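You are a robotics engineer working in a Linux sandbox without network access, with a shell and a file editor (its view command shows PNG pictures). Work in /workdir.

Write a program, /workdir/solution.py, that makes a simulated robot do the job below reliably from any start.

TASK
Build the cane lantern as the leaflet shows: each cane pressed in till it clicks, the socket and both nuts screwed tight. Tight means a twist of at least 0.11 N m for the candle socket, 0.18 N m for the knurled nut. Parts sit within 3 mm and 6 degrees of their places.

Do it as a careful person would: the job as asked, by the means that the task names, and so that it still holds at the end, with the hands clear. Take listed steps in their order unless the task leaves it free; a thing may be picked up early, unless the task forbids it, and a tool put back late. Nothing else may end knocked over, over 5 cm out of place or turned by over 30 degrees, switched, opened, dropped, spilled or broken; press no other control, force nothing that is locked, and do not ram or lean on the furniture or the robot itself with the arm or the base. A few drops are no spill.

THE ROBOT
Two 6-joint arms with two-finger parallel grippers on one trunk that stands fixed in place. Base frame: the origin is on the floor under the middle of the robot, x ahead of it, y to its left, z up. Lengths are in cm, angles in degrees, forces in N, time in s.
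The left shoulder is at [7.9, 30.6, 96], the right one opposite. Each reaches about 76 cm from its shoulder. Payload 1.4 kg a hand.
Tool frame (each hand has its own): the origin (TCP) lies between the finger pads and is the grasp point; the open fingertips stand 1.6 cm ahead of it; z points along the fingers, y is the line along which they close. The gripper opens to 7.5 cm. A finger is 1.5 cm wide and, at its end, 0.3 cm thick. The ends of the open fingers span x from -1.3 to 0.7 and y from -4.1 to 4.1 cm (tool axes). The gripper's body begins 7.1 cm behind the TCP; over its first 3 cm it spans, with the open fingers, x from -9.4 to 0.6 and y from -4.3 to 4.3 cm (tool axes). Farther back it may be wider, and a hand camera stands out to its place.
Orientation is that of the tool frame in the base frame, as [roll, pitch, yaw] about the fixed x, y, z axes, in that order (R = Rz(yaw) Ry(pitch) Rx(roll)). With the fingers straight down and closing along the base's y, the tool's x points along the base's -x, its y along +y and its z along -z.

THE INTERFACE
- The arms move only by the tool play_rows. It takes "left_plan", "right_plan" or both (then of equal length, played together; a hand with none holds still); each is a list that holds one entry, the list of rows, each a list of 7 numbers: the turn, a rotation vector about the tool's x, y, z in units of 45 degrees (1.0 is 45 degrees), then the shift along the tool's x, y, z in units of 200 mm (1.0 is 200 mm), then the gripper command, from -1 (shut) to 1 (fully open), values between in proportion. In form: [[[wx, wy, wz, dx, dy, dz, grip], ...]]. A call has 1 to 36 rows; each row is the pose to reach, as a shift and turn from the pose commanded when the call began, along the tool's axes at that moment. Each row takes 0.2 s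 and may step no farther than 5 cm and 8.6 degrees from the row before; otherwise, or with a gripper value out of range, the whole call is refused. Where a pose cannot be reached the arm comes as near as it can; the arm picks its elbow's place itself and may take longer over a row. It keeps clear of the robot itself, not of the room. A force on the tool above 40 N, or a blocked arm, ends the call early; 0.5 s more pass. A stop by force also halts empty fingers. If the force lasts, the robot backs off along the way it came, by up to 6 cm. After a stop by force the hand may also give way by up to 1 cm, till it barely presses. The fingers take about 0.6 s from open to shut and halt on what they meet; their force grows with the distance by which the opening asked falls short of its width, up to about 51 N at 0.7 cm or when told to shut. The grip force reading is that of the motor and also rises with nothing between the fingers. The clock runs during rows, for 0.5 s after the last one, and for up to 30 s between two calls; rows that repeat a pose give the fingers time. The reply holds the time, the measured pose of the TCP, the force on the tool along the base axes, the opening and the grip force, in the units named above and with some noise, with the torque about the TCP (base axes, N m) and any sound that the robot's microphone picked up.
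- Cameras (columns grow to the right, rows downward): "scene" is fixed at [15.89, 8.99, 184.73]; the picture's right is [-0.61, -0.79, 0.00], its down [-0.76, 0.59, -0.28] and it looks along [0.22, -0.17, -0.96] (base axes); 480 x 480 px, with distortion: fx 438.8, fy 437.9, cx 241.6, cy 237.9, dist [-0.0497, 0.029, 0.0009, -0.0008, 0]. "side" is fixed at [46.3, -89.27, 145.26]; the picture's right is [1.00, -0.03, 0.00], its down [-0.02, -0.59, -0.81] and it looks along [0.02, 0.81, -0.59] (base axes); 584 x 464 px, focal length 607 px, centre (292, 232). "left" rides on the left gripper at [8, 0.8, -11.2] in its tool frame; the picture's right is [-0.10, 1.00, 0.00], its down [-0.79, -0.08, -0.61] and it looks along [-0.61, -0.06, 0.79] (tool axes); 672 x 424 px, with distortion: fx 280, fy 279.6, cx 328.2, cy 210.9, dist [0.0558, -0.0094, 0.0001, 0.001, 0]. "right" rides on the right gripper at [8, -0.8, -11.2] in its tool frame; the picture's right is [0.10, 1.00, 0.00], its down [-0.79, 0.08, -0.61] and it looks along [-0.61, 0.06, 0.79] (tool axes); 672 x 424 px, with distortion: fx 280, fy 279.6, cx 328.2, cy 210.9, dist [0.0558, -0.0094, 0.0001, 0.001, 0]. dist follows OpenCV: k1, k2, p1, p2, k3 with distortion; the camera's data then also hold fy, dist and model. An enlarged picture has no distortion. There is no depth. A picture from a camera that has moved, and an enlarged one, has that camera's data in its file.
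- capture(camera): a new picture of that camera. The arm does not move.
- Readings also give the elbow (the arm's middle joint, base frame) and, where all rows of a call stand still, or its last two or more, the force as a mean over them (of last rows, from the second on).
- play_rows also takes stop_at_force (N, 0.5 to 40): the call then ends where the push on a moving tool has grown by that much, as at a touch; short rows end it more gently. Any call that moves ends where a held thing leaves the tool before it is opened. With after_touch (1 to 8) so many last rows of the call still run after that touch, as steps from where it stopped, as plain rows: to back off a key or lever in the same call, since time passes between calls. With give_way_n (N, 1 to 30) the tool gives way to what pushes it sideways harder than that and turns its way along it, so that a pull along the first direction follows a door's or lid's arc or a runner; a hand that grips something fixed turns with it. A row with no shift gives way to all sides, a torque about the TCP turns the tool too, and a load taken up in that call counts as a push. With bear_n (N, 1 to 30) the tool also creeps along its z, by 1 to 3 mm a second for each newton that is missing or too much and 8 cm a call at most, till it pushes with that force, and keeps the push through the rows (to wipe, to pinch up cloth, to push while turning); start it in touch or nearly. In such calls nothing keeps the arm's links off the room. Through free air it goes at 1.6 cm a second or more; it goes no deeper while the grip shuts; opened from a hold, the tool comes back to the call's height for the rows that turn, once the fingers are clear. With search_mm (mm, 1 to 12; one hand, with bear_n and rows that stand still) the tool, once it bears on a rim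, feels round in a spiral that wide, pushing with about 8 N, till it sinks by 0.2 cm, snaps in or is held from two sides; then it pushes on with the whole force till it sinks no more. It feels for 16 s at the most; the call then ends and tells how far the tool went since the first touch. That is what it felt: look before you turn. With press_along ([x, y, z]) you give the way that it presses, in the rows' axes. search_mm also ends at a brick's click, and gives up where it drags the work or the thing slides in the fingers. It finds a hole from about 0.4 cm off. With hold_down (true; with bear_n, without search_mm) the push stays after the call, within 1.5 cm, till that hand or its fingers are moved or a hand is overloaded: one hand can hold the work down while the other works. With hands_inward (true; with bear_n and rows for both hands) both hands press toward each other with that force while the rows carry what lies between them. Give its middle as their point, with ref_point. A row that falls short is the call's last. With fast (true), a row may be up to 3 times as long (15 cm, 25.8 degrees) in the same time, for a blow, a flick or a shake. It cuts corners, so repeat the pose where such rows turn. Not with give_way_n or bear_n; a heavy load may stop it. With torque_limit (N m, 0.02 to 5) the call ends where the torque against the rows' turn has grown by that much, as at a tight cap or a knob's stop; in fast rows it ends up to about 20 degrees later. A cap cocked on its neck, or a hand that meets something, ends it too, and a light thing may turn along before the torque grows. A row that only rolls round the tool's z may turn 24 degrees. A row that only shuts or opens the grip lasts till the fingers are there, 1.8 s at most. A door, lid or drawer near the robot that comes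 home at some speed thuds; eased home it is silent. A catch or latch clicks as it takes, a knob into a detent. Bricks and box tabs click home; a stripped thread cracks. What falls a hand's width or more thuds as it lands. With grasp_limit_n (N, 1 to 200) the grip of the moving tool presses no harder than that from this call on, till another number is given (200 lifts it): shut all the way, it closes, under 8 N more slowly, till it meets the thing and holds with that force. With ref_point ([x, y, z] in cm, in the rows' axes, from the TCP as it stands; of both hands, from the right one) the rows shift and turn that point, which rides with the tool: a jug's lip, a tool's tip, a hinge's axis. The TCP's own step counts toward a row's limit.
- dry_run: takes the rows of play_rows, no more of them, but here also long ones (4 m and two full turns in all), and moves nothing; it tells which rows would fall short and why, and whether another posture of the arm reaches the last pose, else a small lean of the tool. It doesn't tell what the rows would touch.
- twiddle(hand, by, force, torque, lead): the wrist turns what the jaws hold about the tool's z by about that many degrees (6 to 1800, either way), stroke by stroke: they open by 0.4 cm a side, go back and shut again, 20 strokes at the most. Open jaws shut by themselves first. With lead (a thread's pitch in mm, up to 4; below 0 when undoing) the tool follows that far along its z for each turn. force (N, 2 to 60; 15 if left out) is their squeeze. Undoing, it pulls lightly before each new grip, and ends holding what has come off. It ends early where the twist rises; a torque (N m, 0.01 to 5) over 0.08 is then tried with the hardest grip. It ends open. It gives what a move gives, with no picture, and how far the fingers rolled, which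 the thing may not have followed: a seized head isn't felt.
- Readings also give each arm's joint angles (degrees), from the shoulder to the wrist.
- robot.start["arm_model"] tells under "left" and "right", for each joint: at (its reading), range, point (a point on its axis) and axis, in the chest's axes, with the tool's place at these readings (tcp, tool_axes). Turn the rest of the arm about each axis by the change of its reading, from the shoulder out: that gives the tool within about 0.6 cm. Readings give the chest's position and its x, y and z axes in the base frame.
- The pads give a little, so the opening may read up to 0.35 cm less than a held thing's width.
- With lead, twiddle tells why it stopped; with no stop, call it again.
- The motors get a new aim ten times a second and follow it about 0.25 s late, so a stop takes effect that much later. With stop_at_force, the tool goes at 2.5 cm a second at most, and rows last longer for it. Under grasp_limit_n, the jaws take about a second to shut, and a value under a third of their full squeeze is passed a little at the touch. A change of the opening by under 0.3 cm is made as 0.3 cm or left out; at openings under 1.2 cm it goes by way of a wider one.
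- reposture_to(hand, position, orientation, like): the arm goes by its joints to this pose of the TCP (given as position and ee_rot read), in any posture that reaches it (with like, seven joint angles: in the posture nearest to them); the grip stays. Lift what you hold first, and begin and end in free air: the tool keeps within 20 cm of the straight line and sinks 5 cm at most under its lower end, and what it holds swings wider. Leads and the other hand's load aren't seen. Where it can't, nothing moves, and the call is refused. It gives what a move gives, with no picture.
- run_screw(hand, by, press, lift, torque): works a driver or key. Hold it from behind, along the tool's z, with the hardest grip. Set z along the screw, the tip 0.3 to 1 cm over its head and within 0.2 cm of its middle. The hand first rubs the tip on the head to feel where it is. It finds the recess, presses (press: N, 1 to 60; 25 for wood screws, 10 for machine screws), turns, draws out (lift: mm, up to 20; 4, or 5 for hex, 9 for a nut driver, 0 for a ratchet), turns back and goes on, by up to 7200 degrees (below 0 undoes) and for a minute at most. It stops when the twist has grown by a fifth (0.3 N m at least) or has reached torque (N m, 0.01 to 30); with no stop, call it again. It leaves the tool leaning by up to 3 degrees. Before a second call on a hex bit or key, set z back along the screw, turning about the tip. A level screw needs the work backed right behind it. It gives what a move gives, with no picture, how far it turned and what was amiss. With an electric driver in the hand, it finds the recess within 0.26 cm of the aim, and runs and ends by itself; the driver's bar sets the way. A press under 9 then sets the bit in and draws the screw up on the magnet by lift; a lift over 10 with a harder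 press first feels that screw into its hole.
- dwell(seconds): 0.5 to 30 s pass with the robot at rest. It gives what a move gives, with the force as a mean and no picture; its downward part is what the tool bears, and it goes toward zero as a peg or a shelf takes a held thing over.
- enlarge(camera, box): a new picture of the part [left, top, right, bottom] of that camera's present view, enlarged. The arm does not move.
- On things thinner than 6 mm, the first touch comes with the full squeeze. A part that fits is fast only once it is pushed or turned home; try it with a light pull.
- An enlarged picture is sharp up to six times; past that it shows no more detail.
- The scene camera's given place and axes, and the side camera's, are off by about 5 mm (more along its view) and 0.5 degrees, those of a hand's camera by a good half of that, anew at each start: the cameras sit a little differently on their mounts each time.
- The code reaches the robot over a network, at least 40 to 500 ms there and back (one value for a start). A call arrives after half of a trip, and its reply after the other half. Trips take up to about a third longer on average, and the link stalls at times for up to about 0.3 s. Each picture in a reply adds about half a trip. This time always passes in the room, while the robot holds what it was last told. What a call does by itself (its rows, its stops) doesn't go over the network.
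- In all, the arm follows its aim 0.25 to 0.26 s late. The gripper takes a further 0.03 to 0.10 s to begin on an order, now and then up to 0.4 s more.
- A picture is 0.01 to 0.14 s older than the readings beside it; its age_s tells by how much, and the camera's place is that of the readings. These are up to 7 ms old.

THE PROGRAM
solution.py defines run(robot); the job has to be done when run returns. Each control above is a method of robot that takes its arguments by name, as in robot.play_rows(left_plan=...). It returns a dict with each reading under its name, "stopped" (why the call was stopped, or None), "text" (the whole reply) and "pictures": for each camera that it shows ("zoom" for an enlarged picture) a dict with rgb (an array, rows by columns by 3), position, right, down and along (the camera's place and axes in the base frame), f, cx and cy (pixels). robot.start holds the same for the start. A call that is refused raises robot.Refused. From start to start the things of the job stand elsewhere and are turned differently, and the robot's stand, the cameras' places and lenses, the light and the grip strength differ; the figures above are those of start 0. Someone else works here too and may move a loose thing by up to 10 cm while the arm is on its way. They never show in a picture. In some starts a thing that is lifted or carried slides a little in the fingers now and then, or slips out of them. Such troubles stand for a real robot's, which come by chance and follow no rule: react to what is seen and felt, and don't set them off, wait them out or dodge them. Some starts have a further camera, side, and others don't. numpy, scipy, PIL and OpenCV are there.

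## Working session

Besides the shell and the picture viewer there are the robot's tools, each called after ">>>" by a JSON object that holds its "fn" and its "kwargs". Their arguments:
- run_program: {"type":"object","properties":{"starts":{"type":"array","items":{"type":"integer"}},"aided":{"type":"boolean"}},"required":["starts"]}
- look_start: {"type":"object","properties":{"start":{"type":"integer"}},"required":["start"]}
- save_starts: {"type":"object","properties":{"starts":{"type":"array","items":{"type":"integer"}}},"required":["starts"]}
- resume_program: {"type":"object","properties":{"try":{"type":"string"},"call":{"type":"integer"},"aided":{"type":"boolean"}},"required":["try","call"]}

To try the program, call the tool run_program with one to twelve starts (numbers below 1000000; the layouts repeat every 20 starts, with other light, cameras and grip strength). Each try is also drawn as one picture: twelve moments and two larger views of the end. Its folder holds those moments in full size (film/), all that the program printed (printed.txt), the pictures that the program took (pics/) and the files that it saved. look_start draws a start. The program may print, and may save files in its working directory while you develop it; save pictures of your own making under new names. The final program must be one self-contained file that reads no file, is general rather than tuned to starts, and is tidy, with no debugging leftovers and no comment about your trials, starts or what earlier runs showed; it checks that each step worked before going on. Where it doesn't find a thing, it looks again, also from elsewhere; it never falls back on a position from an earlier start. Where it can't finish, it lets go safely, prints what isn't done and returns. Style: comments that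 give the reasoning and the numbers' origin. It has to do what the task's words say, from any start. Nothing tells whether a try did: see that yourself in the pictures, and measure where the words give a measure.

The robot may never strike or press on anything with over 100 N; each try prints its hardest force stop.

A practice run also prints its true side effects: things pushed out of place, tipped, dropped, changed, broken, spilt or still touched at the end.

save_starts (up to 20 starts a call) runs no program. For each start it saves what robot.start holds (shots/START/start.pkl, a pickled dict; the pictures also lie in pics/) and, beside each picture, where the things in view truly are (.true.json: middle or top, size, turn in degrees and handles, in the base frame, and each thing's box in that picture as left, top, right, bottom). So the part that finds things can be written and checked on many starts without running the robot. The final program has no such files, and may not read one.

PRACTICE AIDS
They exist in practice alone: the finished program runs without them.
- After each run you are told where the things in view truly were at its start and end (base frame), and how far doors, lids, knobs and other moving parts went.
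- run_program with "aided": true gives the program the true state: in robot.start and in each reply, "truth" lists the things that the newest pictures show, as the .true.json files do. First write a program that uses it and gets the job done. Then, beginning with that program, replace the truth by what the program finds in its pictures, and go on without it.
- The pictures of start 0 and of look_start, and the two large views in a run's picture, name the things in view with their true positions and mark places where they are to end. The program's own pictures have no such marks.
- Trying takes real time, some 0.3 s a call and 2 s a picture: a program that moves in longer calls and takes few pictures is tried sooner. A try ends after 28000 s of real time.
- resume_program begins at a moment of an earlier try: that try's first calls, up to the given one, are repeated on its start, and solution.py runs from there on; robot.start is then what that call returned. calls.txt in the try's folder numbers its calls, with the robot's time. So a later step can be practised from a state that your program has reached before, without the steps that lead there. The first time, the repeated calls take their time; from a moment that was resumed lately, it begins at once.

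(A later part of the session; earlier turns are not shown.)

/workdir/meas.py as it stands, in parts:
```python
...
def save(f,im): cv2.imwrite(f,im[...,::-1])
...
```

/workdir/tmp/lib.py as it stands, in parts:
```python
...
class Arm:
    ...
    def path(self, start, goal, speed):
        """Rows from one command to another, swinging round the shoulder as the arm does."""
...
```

View /workdir/tmp/last.png

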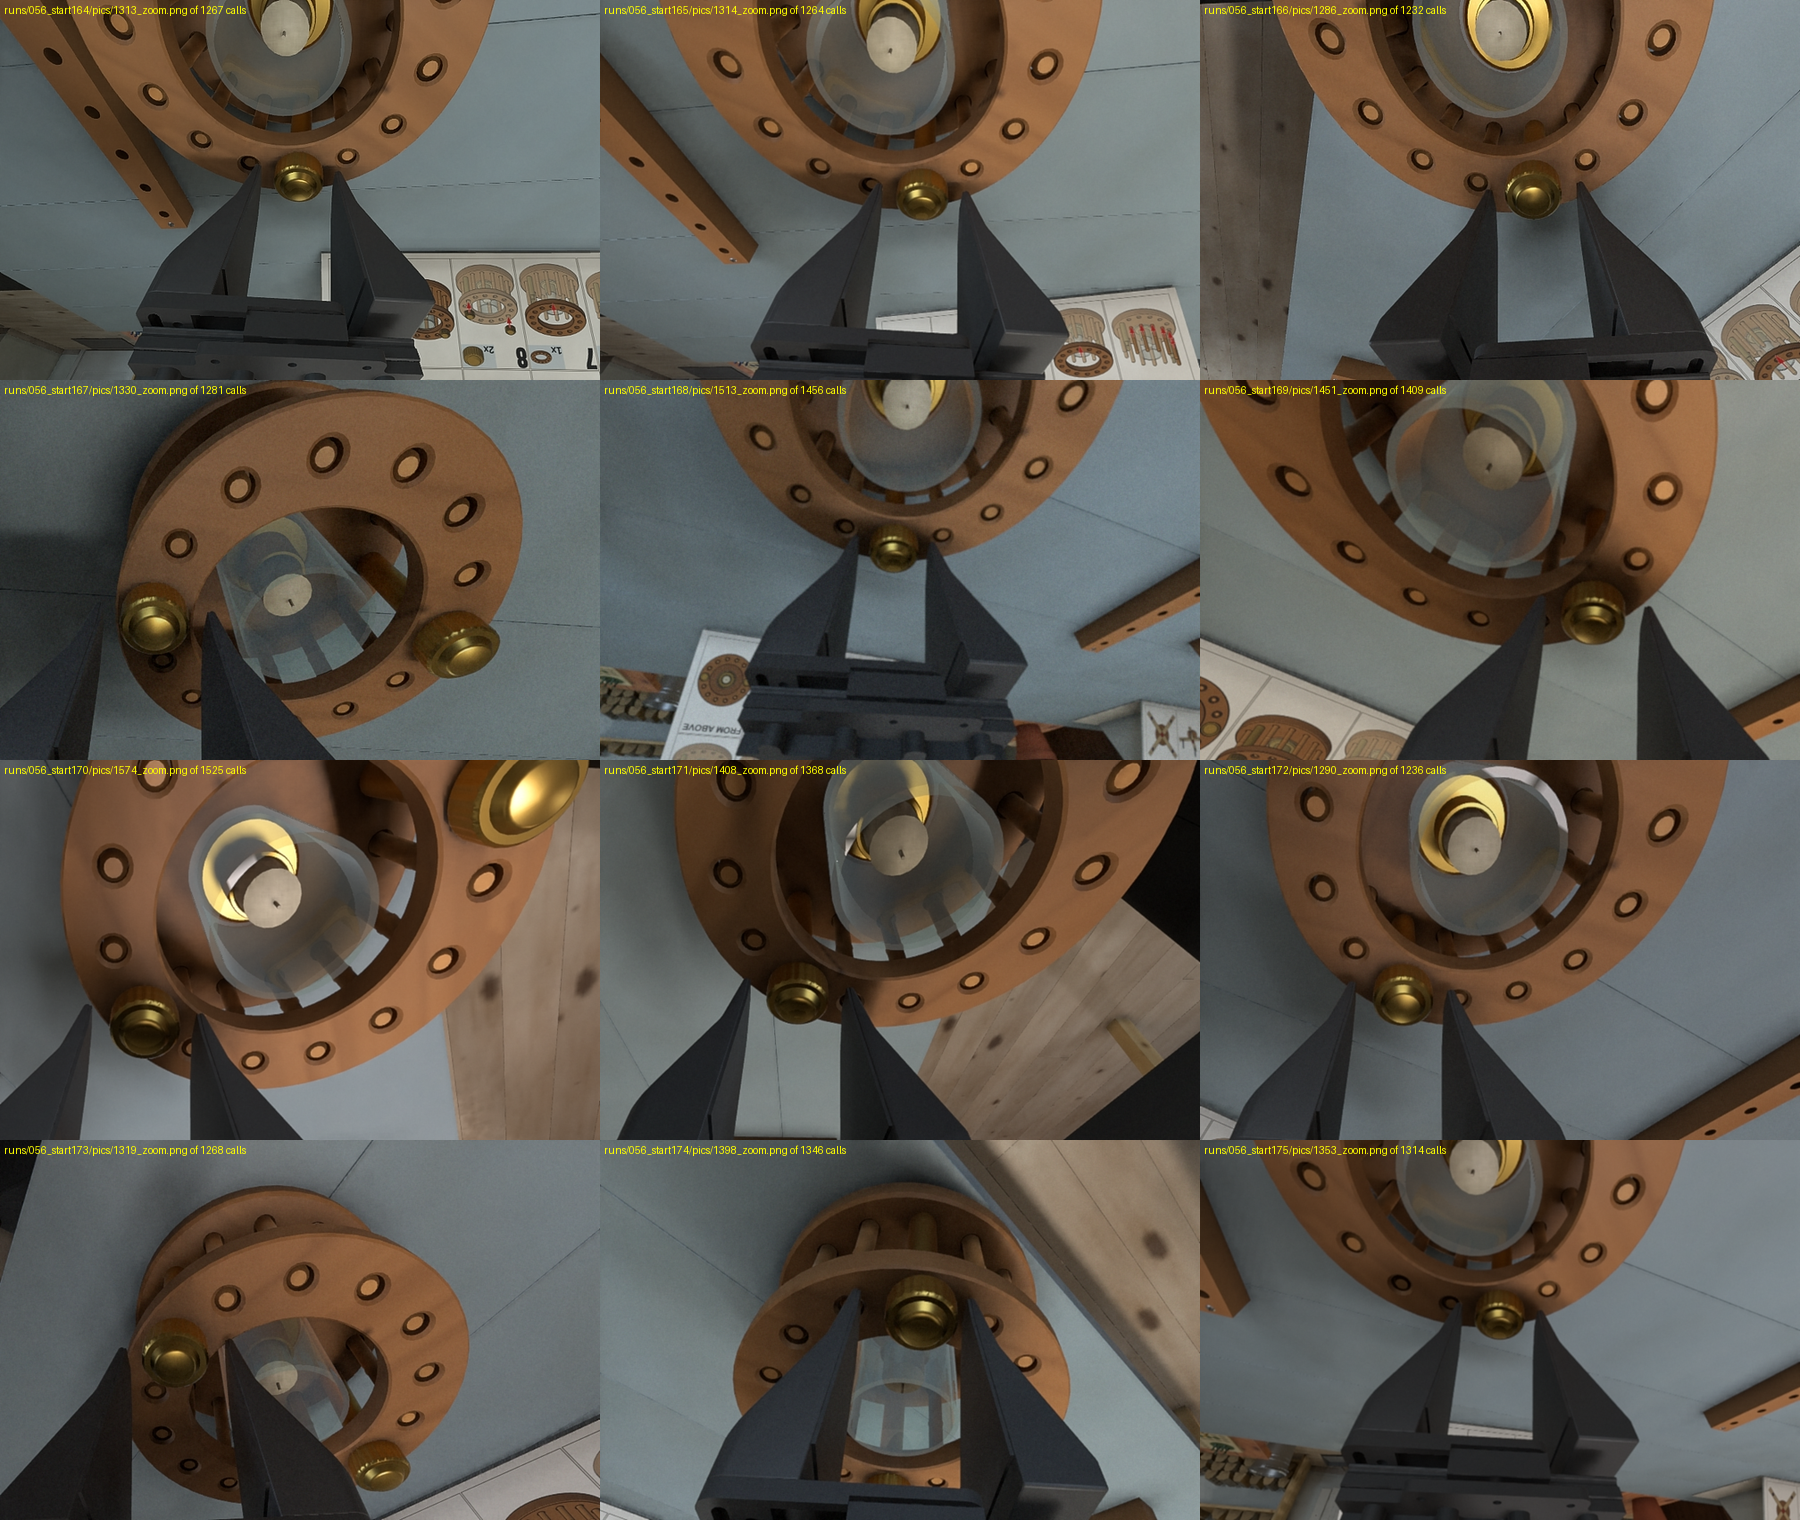

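View /workdir/tmp/ends0.png

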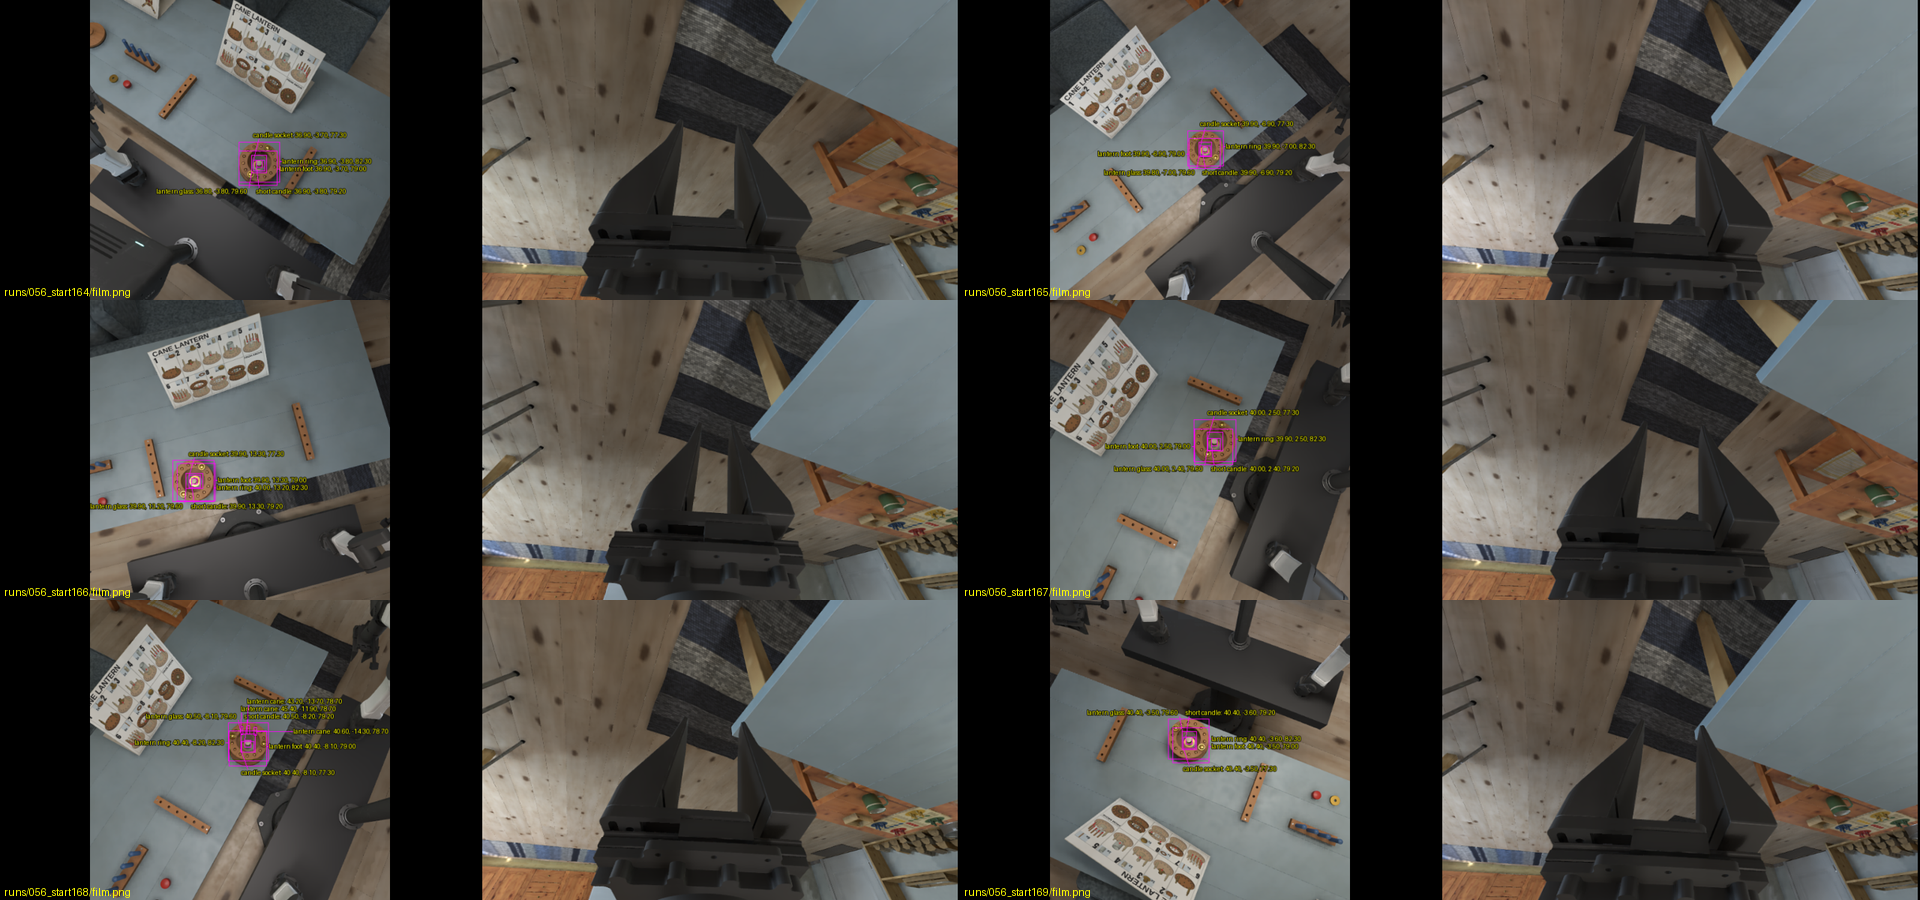

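View /workdir/tmp/ends1.png

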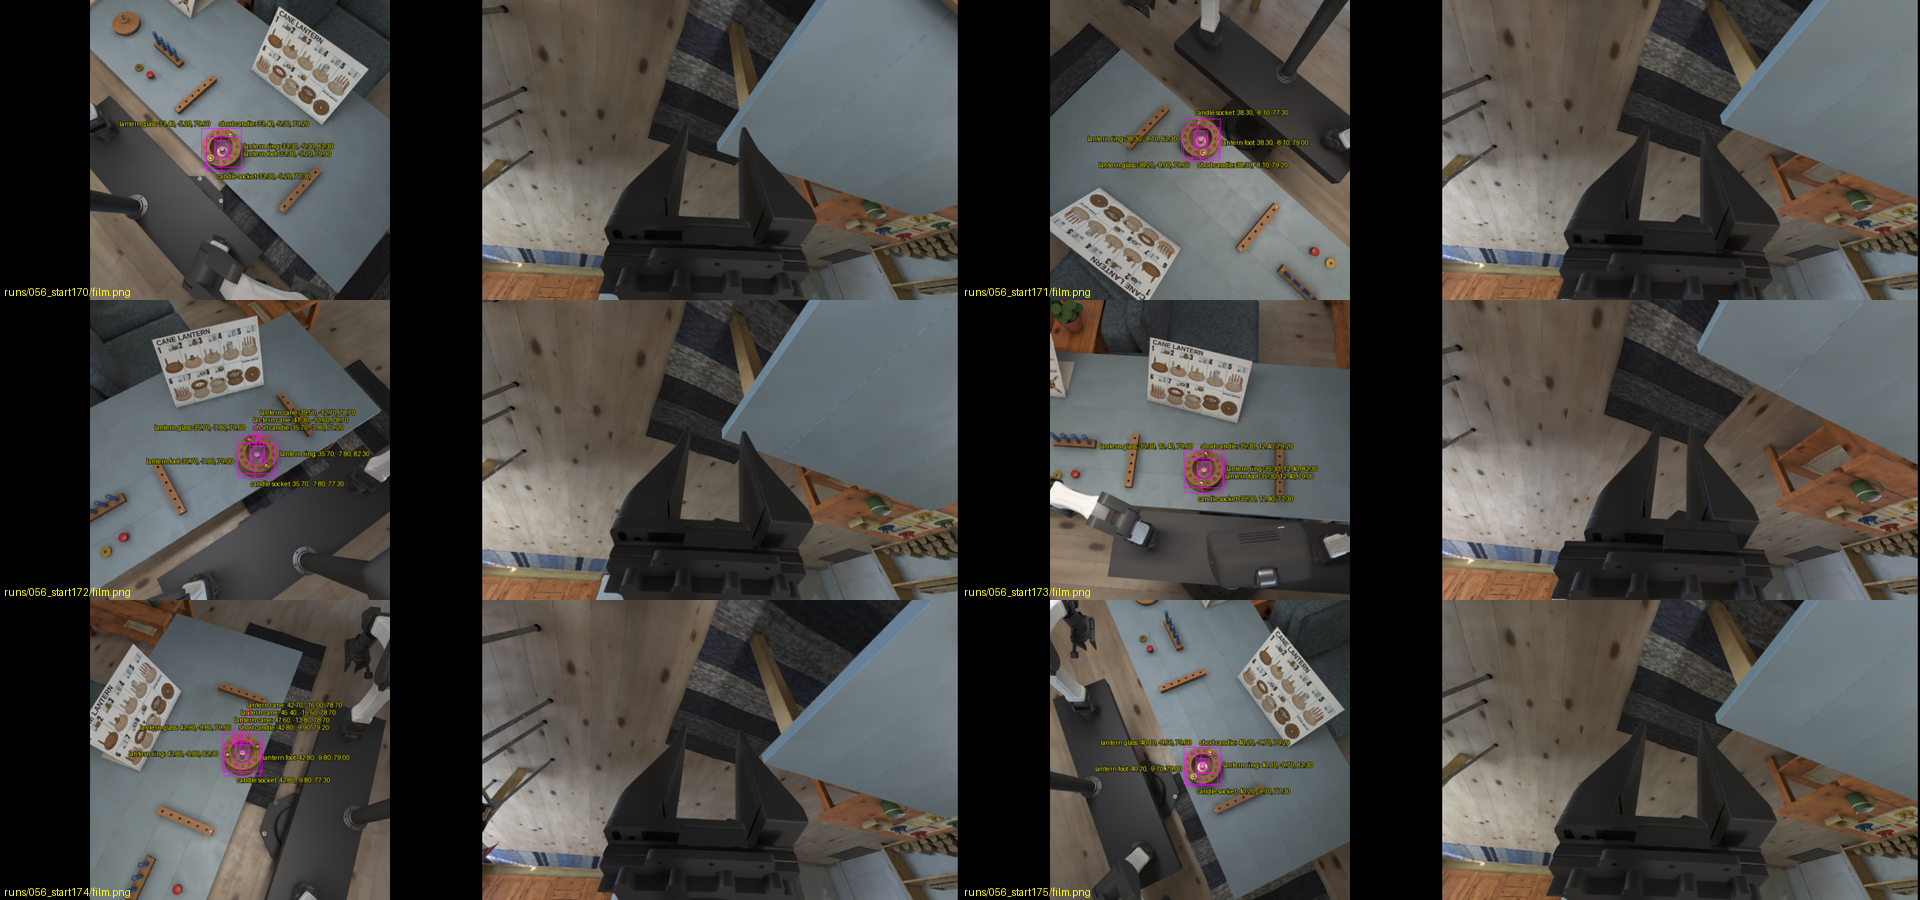

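```bash
cd /workdir && for s in 167 168 170 171 175; do echo "== $s"; cat runs/056_start$s/printed.txt; done; head -5 runs/056_start167/calls.txt | cut -c1-300; for s in 167 170; do echo "== $s"; grep -n -i -E "stop|left the|thud|slip|block|short" runs/056_start$s/calls.txt | cut -c1-260 | head -20; done; grep -n "cut short" -B22 -A6 src/e_arm.py | sed -n 1,90p
```

```text
== 167
Setback at standing the foot ready: a move was cut short.
The lantern is built.
== 168
Setback at tightening the socket: the foot is not where it was.
Setback at tightening the socket: the foot is not where it was.
Setback at cane 1: the right rack has shifted, so its grasp is planned anew.
The lantern is built.
== 170
Setback at starting nut 1: a move was cut short.
The lantern is built.
== 171
Setback at starting nut 2: the nut 2 is not where it was.
The lantern is built.
== 175
Setback at starting nut 1: the nut 1 is not where it was.
The lantern is built.
1 4.4 s play_rows
2 8.5 s play_rows
3 8.6 s capture
4 8.7 s enlarge
5 9.0 s enlarge
== 167
== 170
197-
198-    # Moves
199-
200-    def play(self, commands, openings=None, **options):
201-        """Play commands (poses as read), one a row, with the opening asked in each row.  False if it was stopped."""
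202-        openings = [self.opening] * len(commands) if openings is None else openings
203-        for first in range(0, len(commands), 36):
204-            part = commands[first:first + 36]
205-            steps = [inv(self.command) @ T for T in part]
206-            rows = [np.r_[rotvec(s[:3, :3]) / 45, s[:3, 3] / 20, 2 * w / FULL_OPENING - 1].tolist()
207-                    for s, w in zip(steps, openings[first:])]
208-            self.take_readings(self.robot.play_rows(**{self.side + '_plan': [rows]}, **options))
209-            self.command, self.opening = part[-1], openings[first + len(part) - 1]
210-            short_by = np.linalg.norm((self.read - self.command)[:3, 3])
211-            if self.reply['stopped'] or ('out of reach' in self.reply['text'] and short_by > 1.5):
212-                self.command = self.read.copy()
213-                if not self.met_twist:
214-                    self.restate_command()
215-                return False
216-        return True
217-
218-    def restate_command(self):
219:        """Rows count from the robot's commanded pose, which is unknown after a move was cut short: name it outright."""
220-        position, orientation, angles = (self.reply[self.side + key]
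221-                                         for key in ('_position', '_ee_rot', '_joint angles'))
222-        with suppress(self.robot.Refused):
223-            self.take_readings(self.robot.reposture_to(hand=self.side, position=position, orientation=orientation,
224-                                                       like=angles))
225-
--
241-                                      np.linalg.norm(gaps[:, 3:], axis=1) / 7))
242-        count, rows = int(np.ceil(effort[-1])), []
243-        for k in 1 + np.searchsorted(effort, effort[-1] * np.arange(1, count) / max(count, 1)):
244-            sag = np.interp(k, [0, 200], [start[2, 3], goal[2, 3]]) - way[k][2, 3]
245-            while sag > 0.3 and not self.can_follow(raised(way[k], sag)):
246-                sag -= 0.5
247-            rows.append(raised(way[k], max(sag, 0)))
248-        return rows + [goal]
249-
250-    def way_up(self, pose, rise):
251-        """Poses that lead up from this one, drawn in as far as reach demands."""
252-        if self.slack(raised(pose, rise)) >= 0:
253-            return [raised(pose, rise)]
254-        inward, way, count = toward(bearing(self.shoulder - pose[:3, 3])), [pose], max(int(np.ceil(rise / 2)), 1)
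255-        for _ in range(count):
256-            above = raised(way[-1], rise / count)
257-            drawn_in = (frame(above[:3, 3] + by * inward, above[:3, :3]) for by in np.arange(0, 6, 0.25))
258-            way.append(next((T for T in drawn_in if self.slack(T) >= 0), above))
259-        return way[1:]
260-
261-    def run_rows(self, commands):
262-        if not self.play(commands):
263:            raise Setback('a move was cut short')
264-
265-    def move(self, *goals, speed=16.0, opening=None):
266-        """Go through true poses and let the arm come to rest.  Short or upright stretches are straight."""
267-        rows = [self.command]
268-        for goal in map(self.command_for, goals):
269-            gap = gap_to(rows[-1], goal)
```

```bash
cd /workdir && for s in 167 168 170; do echo "== $s"; grep -n -E "reposture" runs/056_start$s/calls.txt | head -12; grep -n capture runs/056_start$s/calls.txt | tr '\n' ';' | cut -c1-900; echo; done; ls runs/056_start167/pics | head -40 | tr '\n' ' '; cat mont.py
```

```text
== 167
98:98 222.9 s reposture_to
3:3 8.6 s capture;103:103 233.4 s capture;

== 168
3:3 8.5 s capture;310:310 593.2 s capture;338:338 650.1 s capture;

== 170
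1030:1030 1725.2 s reposture_to
3:3 8.3 s capture;1035:1035 1734.1 s capture;

000_left.json 000_left.png 000_right.json 000_right.png 000_scene.json 000_scene.png 000_side.json 000_side.png 004_scene.json 004_scene.png 005_zoom.json 005_zoom.png 006_zoom.json 006_zoom.png 007_zoom.json 007_zoom.png 008_zoom.json 008_zoom.png 009_zoom.json 009_zoom.png 010_zoom.json 010_zoom.png 011_zoom.json 011_zoom.png 012_zoom.json 012_zoom.png 015_zoom.json 015_zoom.png 017_zoom.json 017_zoom.png 020_zoom.json 020_zoom.png 022_zoom.json 022_zoom.png 025_zoom.json 025_zoom.png 027_zoom.json 027_zoom.png 030_zoom.json 030_zoom.png import sys, numpy as np
from PIL import Image, ImageDraw
def mont(files, out, cols=2, scale=1.0, label=True):
    ims=[Image.open(f).convert('RGB') for f in files]
    if scale!=1: ims=[i.resize((int(i.width*scale),int(i.height*scale)),Image.LANCZOS) for i in ims]
    w=max(i.width for i in ims);h=max(i.height for i in ims)
    rows=(len(ims)+cols-1)//cols
    M=Image.new('RGB',(w*cols,h*rows))
    for k,i in enumerate(ims):
        if label: ImageDraw.Draw(i).text((3,3),files[k].split('/')[-1] if 'shots' not in files[k] else files[k],fill=(255,255,0))
        M.paste(i,((k%cols)*w,(k//cols)*h))
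    M.save(out)
if __name__=='__main__':
    mont(sys.argv[4:],sys.argv[1],int(sys.argv[2]),float(sys.argv[3]))
```

View /workdir/runs/056_start168/film.png

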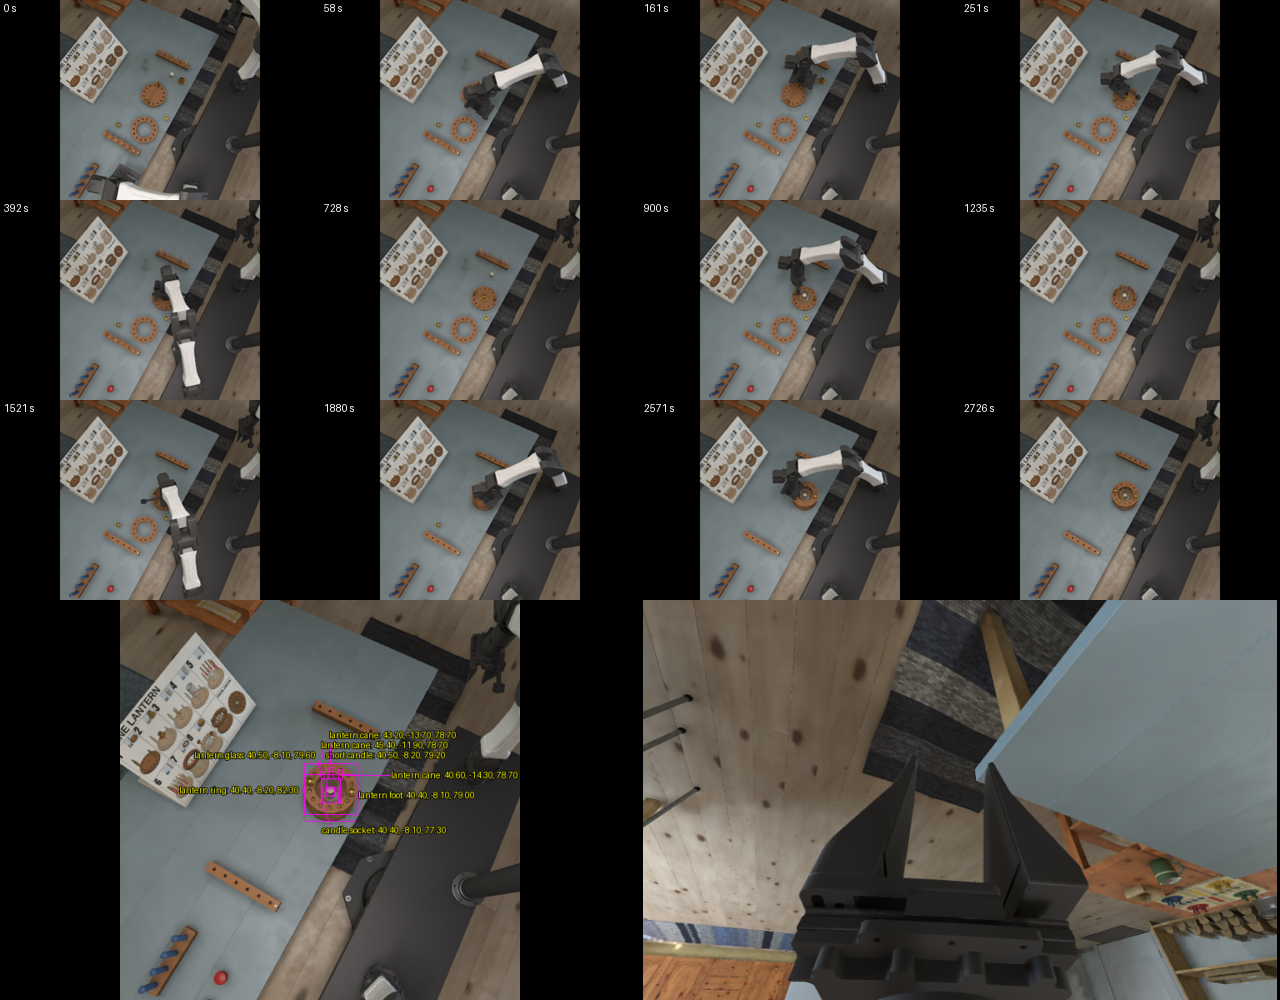

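```bash
cd /workdir && python3 - <<'E'
import glob,os
from PIL import Image,ImageDraw
M=Image.new('RGB',(1800,1500))
row=0
for s,k in ((167,0),(170,1),(168,2)):
    fs=sorted(glob.glob('runs/056_start%d/pics/*.png'%s),key=lambda f:int(os.path.basename(f).split('_')[0]))
    sc=[i for i,f in enumerate(fs) if f.endswith('_scene.png')]
    print(s,[os.path.basename(fs[i]) for i in sc])
    i=sc[2]
    pick=fs[i-4:i+1]
    print([os.path.basename(f) for f in pick])
    for j,f in enumerate(pick):
        im=Image.open(f).convert('RGB');im.thumbnail((360,500));ImageDraw.Draw(im).text((3,3),'%d %s'%(s,os.path.basename(f)),fill=(255,255,0));M.paste(im,(j*360,k*380))
M.crop((0,0,1800,1140)).save('tmp/cut.png')
E
sed -n 80,106p runs/056_start167/calls.txt | tr '\n' ';'; echo; sed -n 1010,1040p runs/056_start170/calls.txt | tr '\n' ';'
```

```text
167 ['000_scene.png', '004_scene.png', '127_scene.png']
['084_zoom.png', '096_zoom.png', '106_zoom.png', '110_zoom.png', '127_scene.png']
170 ['000_scene.png', '004_scene.png', '1097_scene.png']
['1063_zoom.png', '1066_zoom.png', '1080_zoom.png', '1083_zoom.png', '1097_scene.png']
168 ['000_scene.png', '004_scene.png', '352_scene.png', '381_scene.png']
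['283_zoom.png', '321_zoom.png', '335_zoom.png', '348_zoom.png', '352_scene.png']
80 192.0 s play_rows;81 193.0 s play_rows;82 194.2 s play_rows;83 196.0 s play_rows;84 200.8 s play_rows;85 200.9 s enlarge;86 205.1 s play_rows;87 206.6 s play_rows;88 206.7 s enlarge;89 208.0 s play_rows;90 210.4 s play_rows;91 211.6 s play_rows;92 212.8 s play_rows;93 213.8 s play_rows;94 215.1 s play_rows;95 217.7 s play_rows;96 219.5 s play_rows;97 222.1 s play_rows;98 222.9 s reposture_to;99 223.9 s play_rows;100 225.3 s play_rows;101 227.7 s play_rows;102 233.3 s play_rows;103 233.4 s capture;104 233.6 s enlarge;105 233.8 s enlarge;106 233.9 s enlarge;
1010 1680.7 s play_rows;1011 1682.3 s play_rows;1012 1683.8 s play_rows;1013 1685.1 s play_rows;1014 1686.6 s play_rows;1015 1688.3 s play_rows;1016 1694.4 s play_rows;1017 1700.8 s play_rows;1018 1701.0 s enlarge;1019 1708.6 s play_rows;1020 1710.9 s play_rows;1021 1711.1 s enlarge;1022 1712.5 s play_rows;1023 1714.0 s play_rows;1024 1715.2 s play_rows;1025 1716.3 s play_rows;1026 1717.4 s play_rows;1027 1719.1 s play_rows;1028 1721.0 s play_rows;1029 1724.3 s play_rows;1030 1725.2 s reposture_to;1031 1726.2 s play_rows;1032 1727.5 s play_rows;1033 1729.4 s play_rows;1034 1733.9 s play_rows;1035 1734.1 s capture;1036 1734.4 s enlarge;1037 1734.6 s enlarge;1038 1734.9 s enlarge;1039 1735.2 s enlarge;1040 1735.5 s enlarge;
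```

View /workdir/tmp/cut.png

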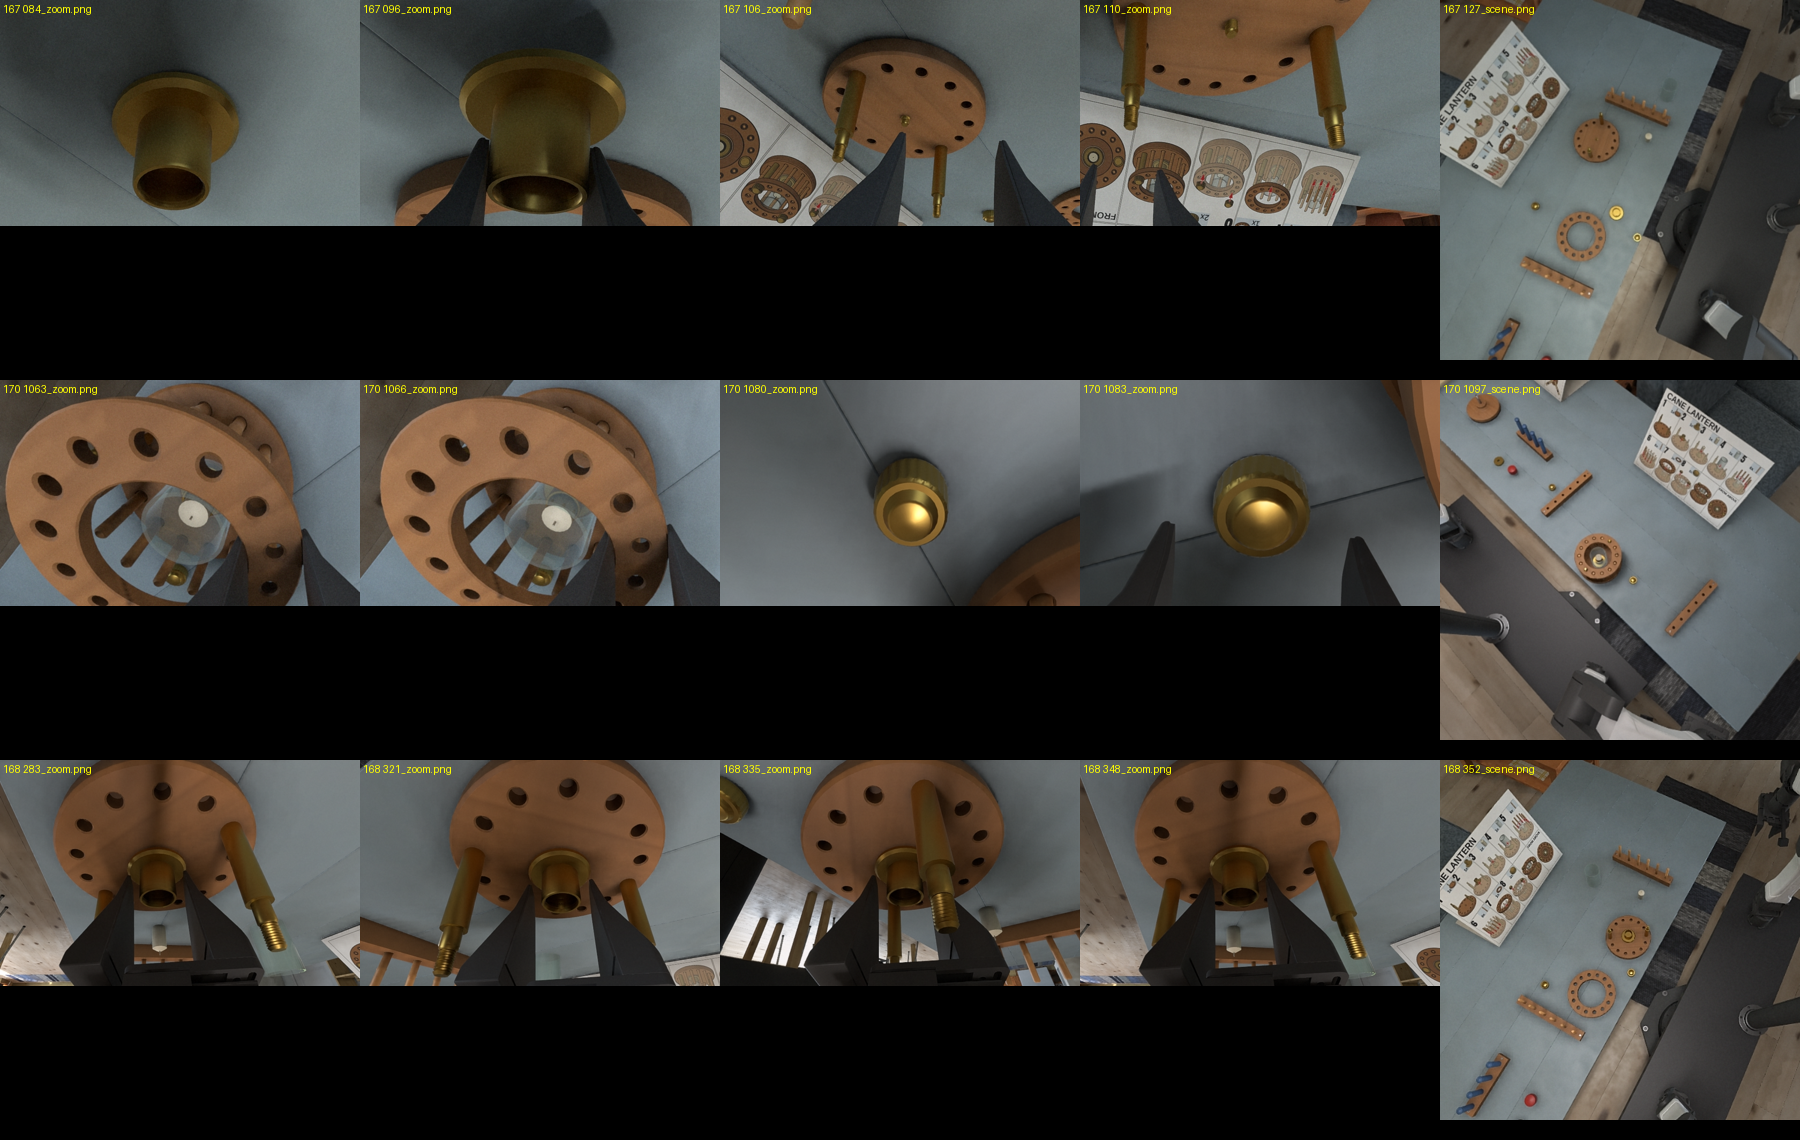

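```bash
cd /workdir && cmp solution.py runs/056_start175/solution.py && echo same-as-run; grep -n -i -E "\b(trial|tries|earlier run|start [0-9]|starts\b|seed|practice|aided|todo|fixme|hack)" solution.py; grep -n -E "^(import|from) |print\(|open\(" solution.py; python3 -m pyflakes solution.py 2>/dev/null | head; sed -n 1,30p solution.py
```

```text
same-as-run
582:        seed, jacobian = self.forward(q)
583:        q[5] = wrapped(heading_of(T) - heading_of(seed)) * np.sign(jacobian[5, 5])
7:from collections import namedtuple
8:from contextlib import contextmanager, suppress
9:from functools import lru_cache, partial
10:from itertools import product
12:import cv2
13:import numpy as np
14:from scipy.ndimage import gaussian_filter1d
15:from scipy.spatial import ConvexHull
2139:                print('Setback at %s: %s.' % (what, trouble))
2171:        print('The hands could not be drawn clear.')
2173:        print('Stopped because %s.  Not done: %s.' % (setback, ', '.join(what for what, _ in steps)))
2175:        print('The lantern is built.')
"""Build the cane lantern: socket, candle, glass, twelve canes, ring and two nuts.

Lengths are in cm and angles in degrees unless a name says otherwise.  Poses are 4x4 matrices in the base
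frame.  The scene camera finds the parts to about a centimetre.  Everything finer is seen by the hand that does
the work, by fitting a part's outline to an enlarged picture shortly before it is taken or put down.
"""
from collections import namedtuple
from contextlib import contextmanager, suppress
from functools import lru_cache, partial
from itertools import product

import cv2
import numpy as np
from scipy.ndimage import gaussian_filter1d
from scipy.spatial import ConvexHull

UP = np.array([0.0, 0.0, 1.0])


class Setback(Exception):
    """A step did not work; whoever catches this looks again and has another go."""


class Lost(Setback):
    """A thing is not where it was last seen, so the whole table has to be looked over."""

    def __init__(self, name):
        super().__init__('the %s is not where it was' % name)
        self.name = name
```

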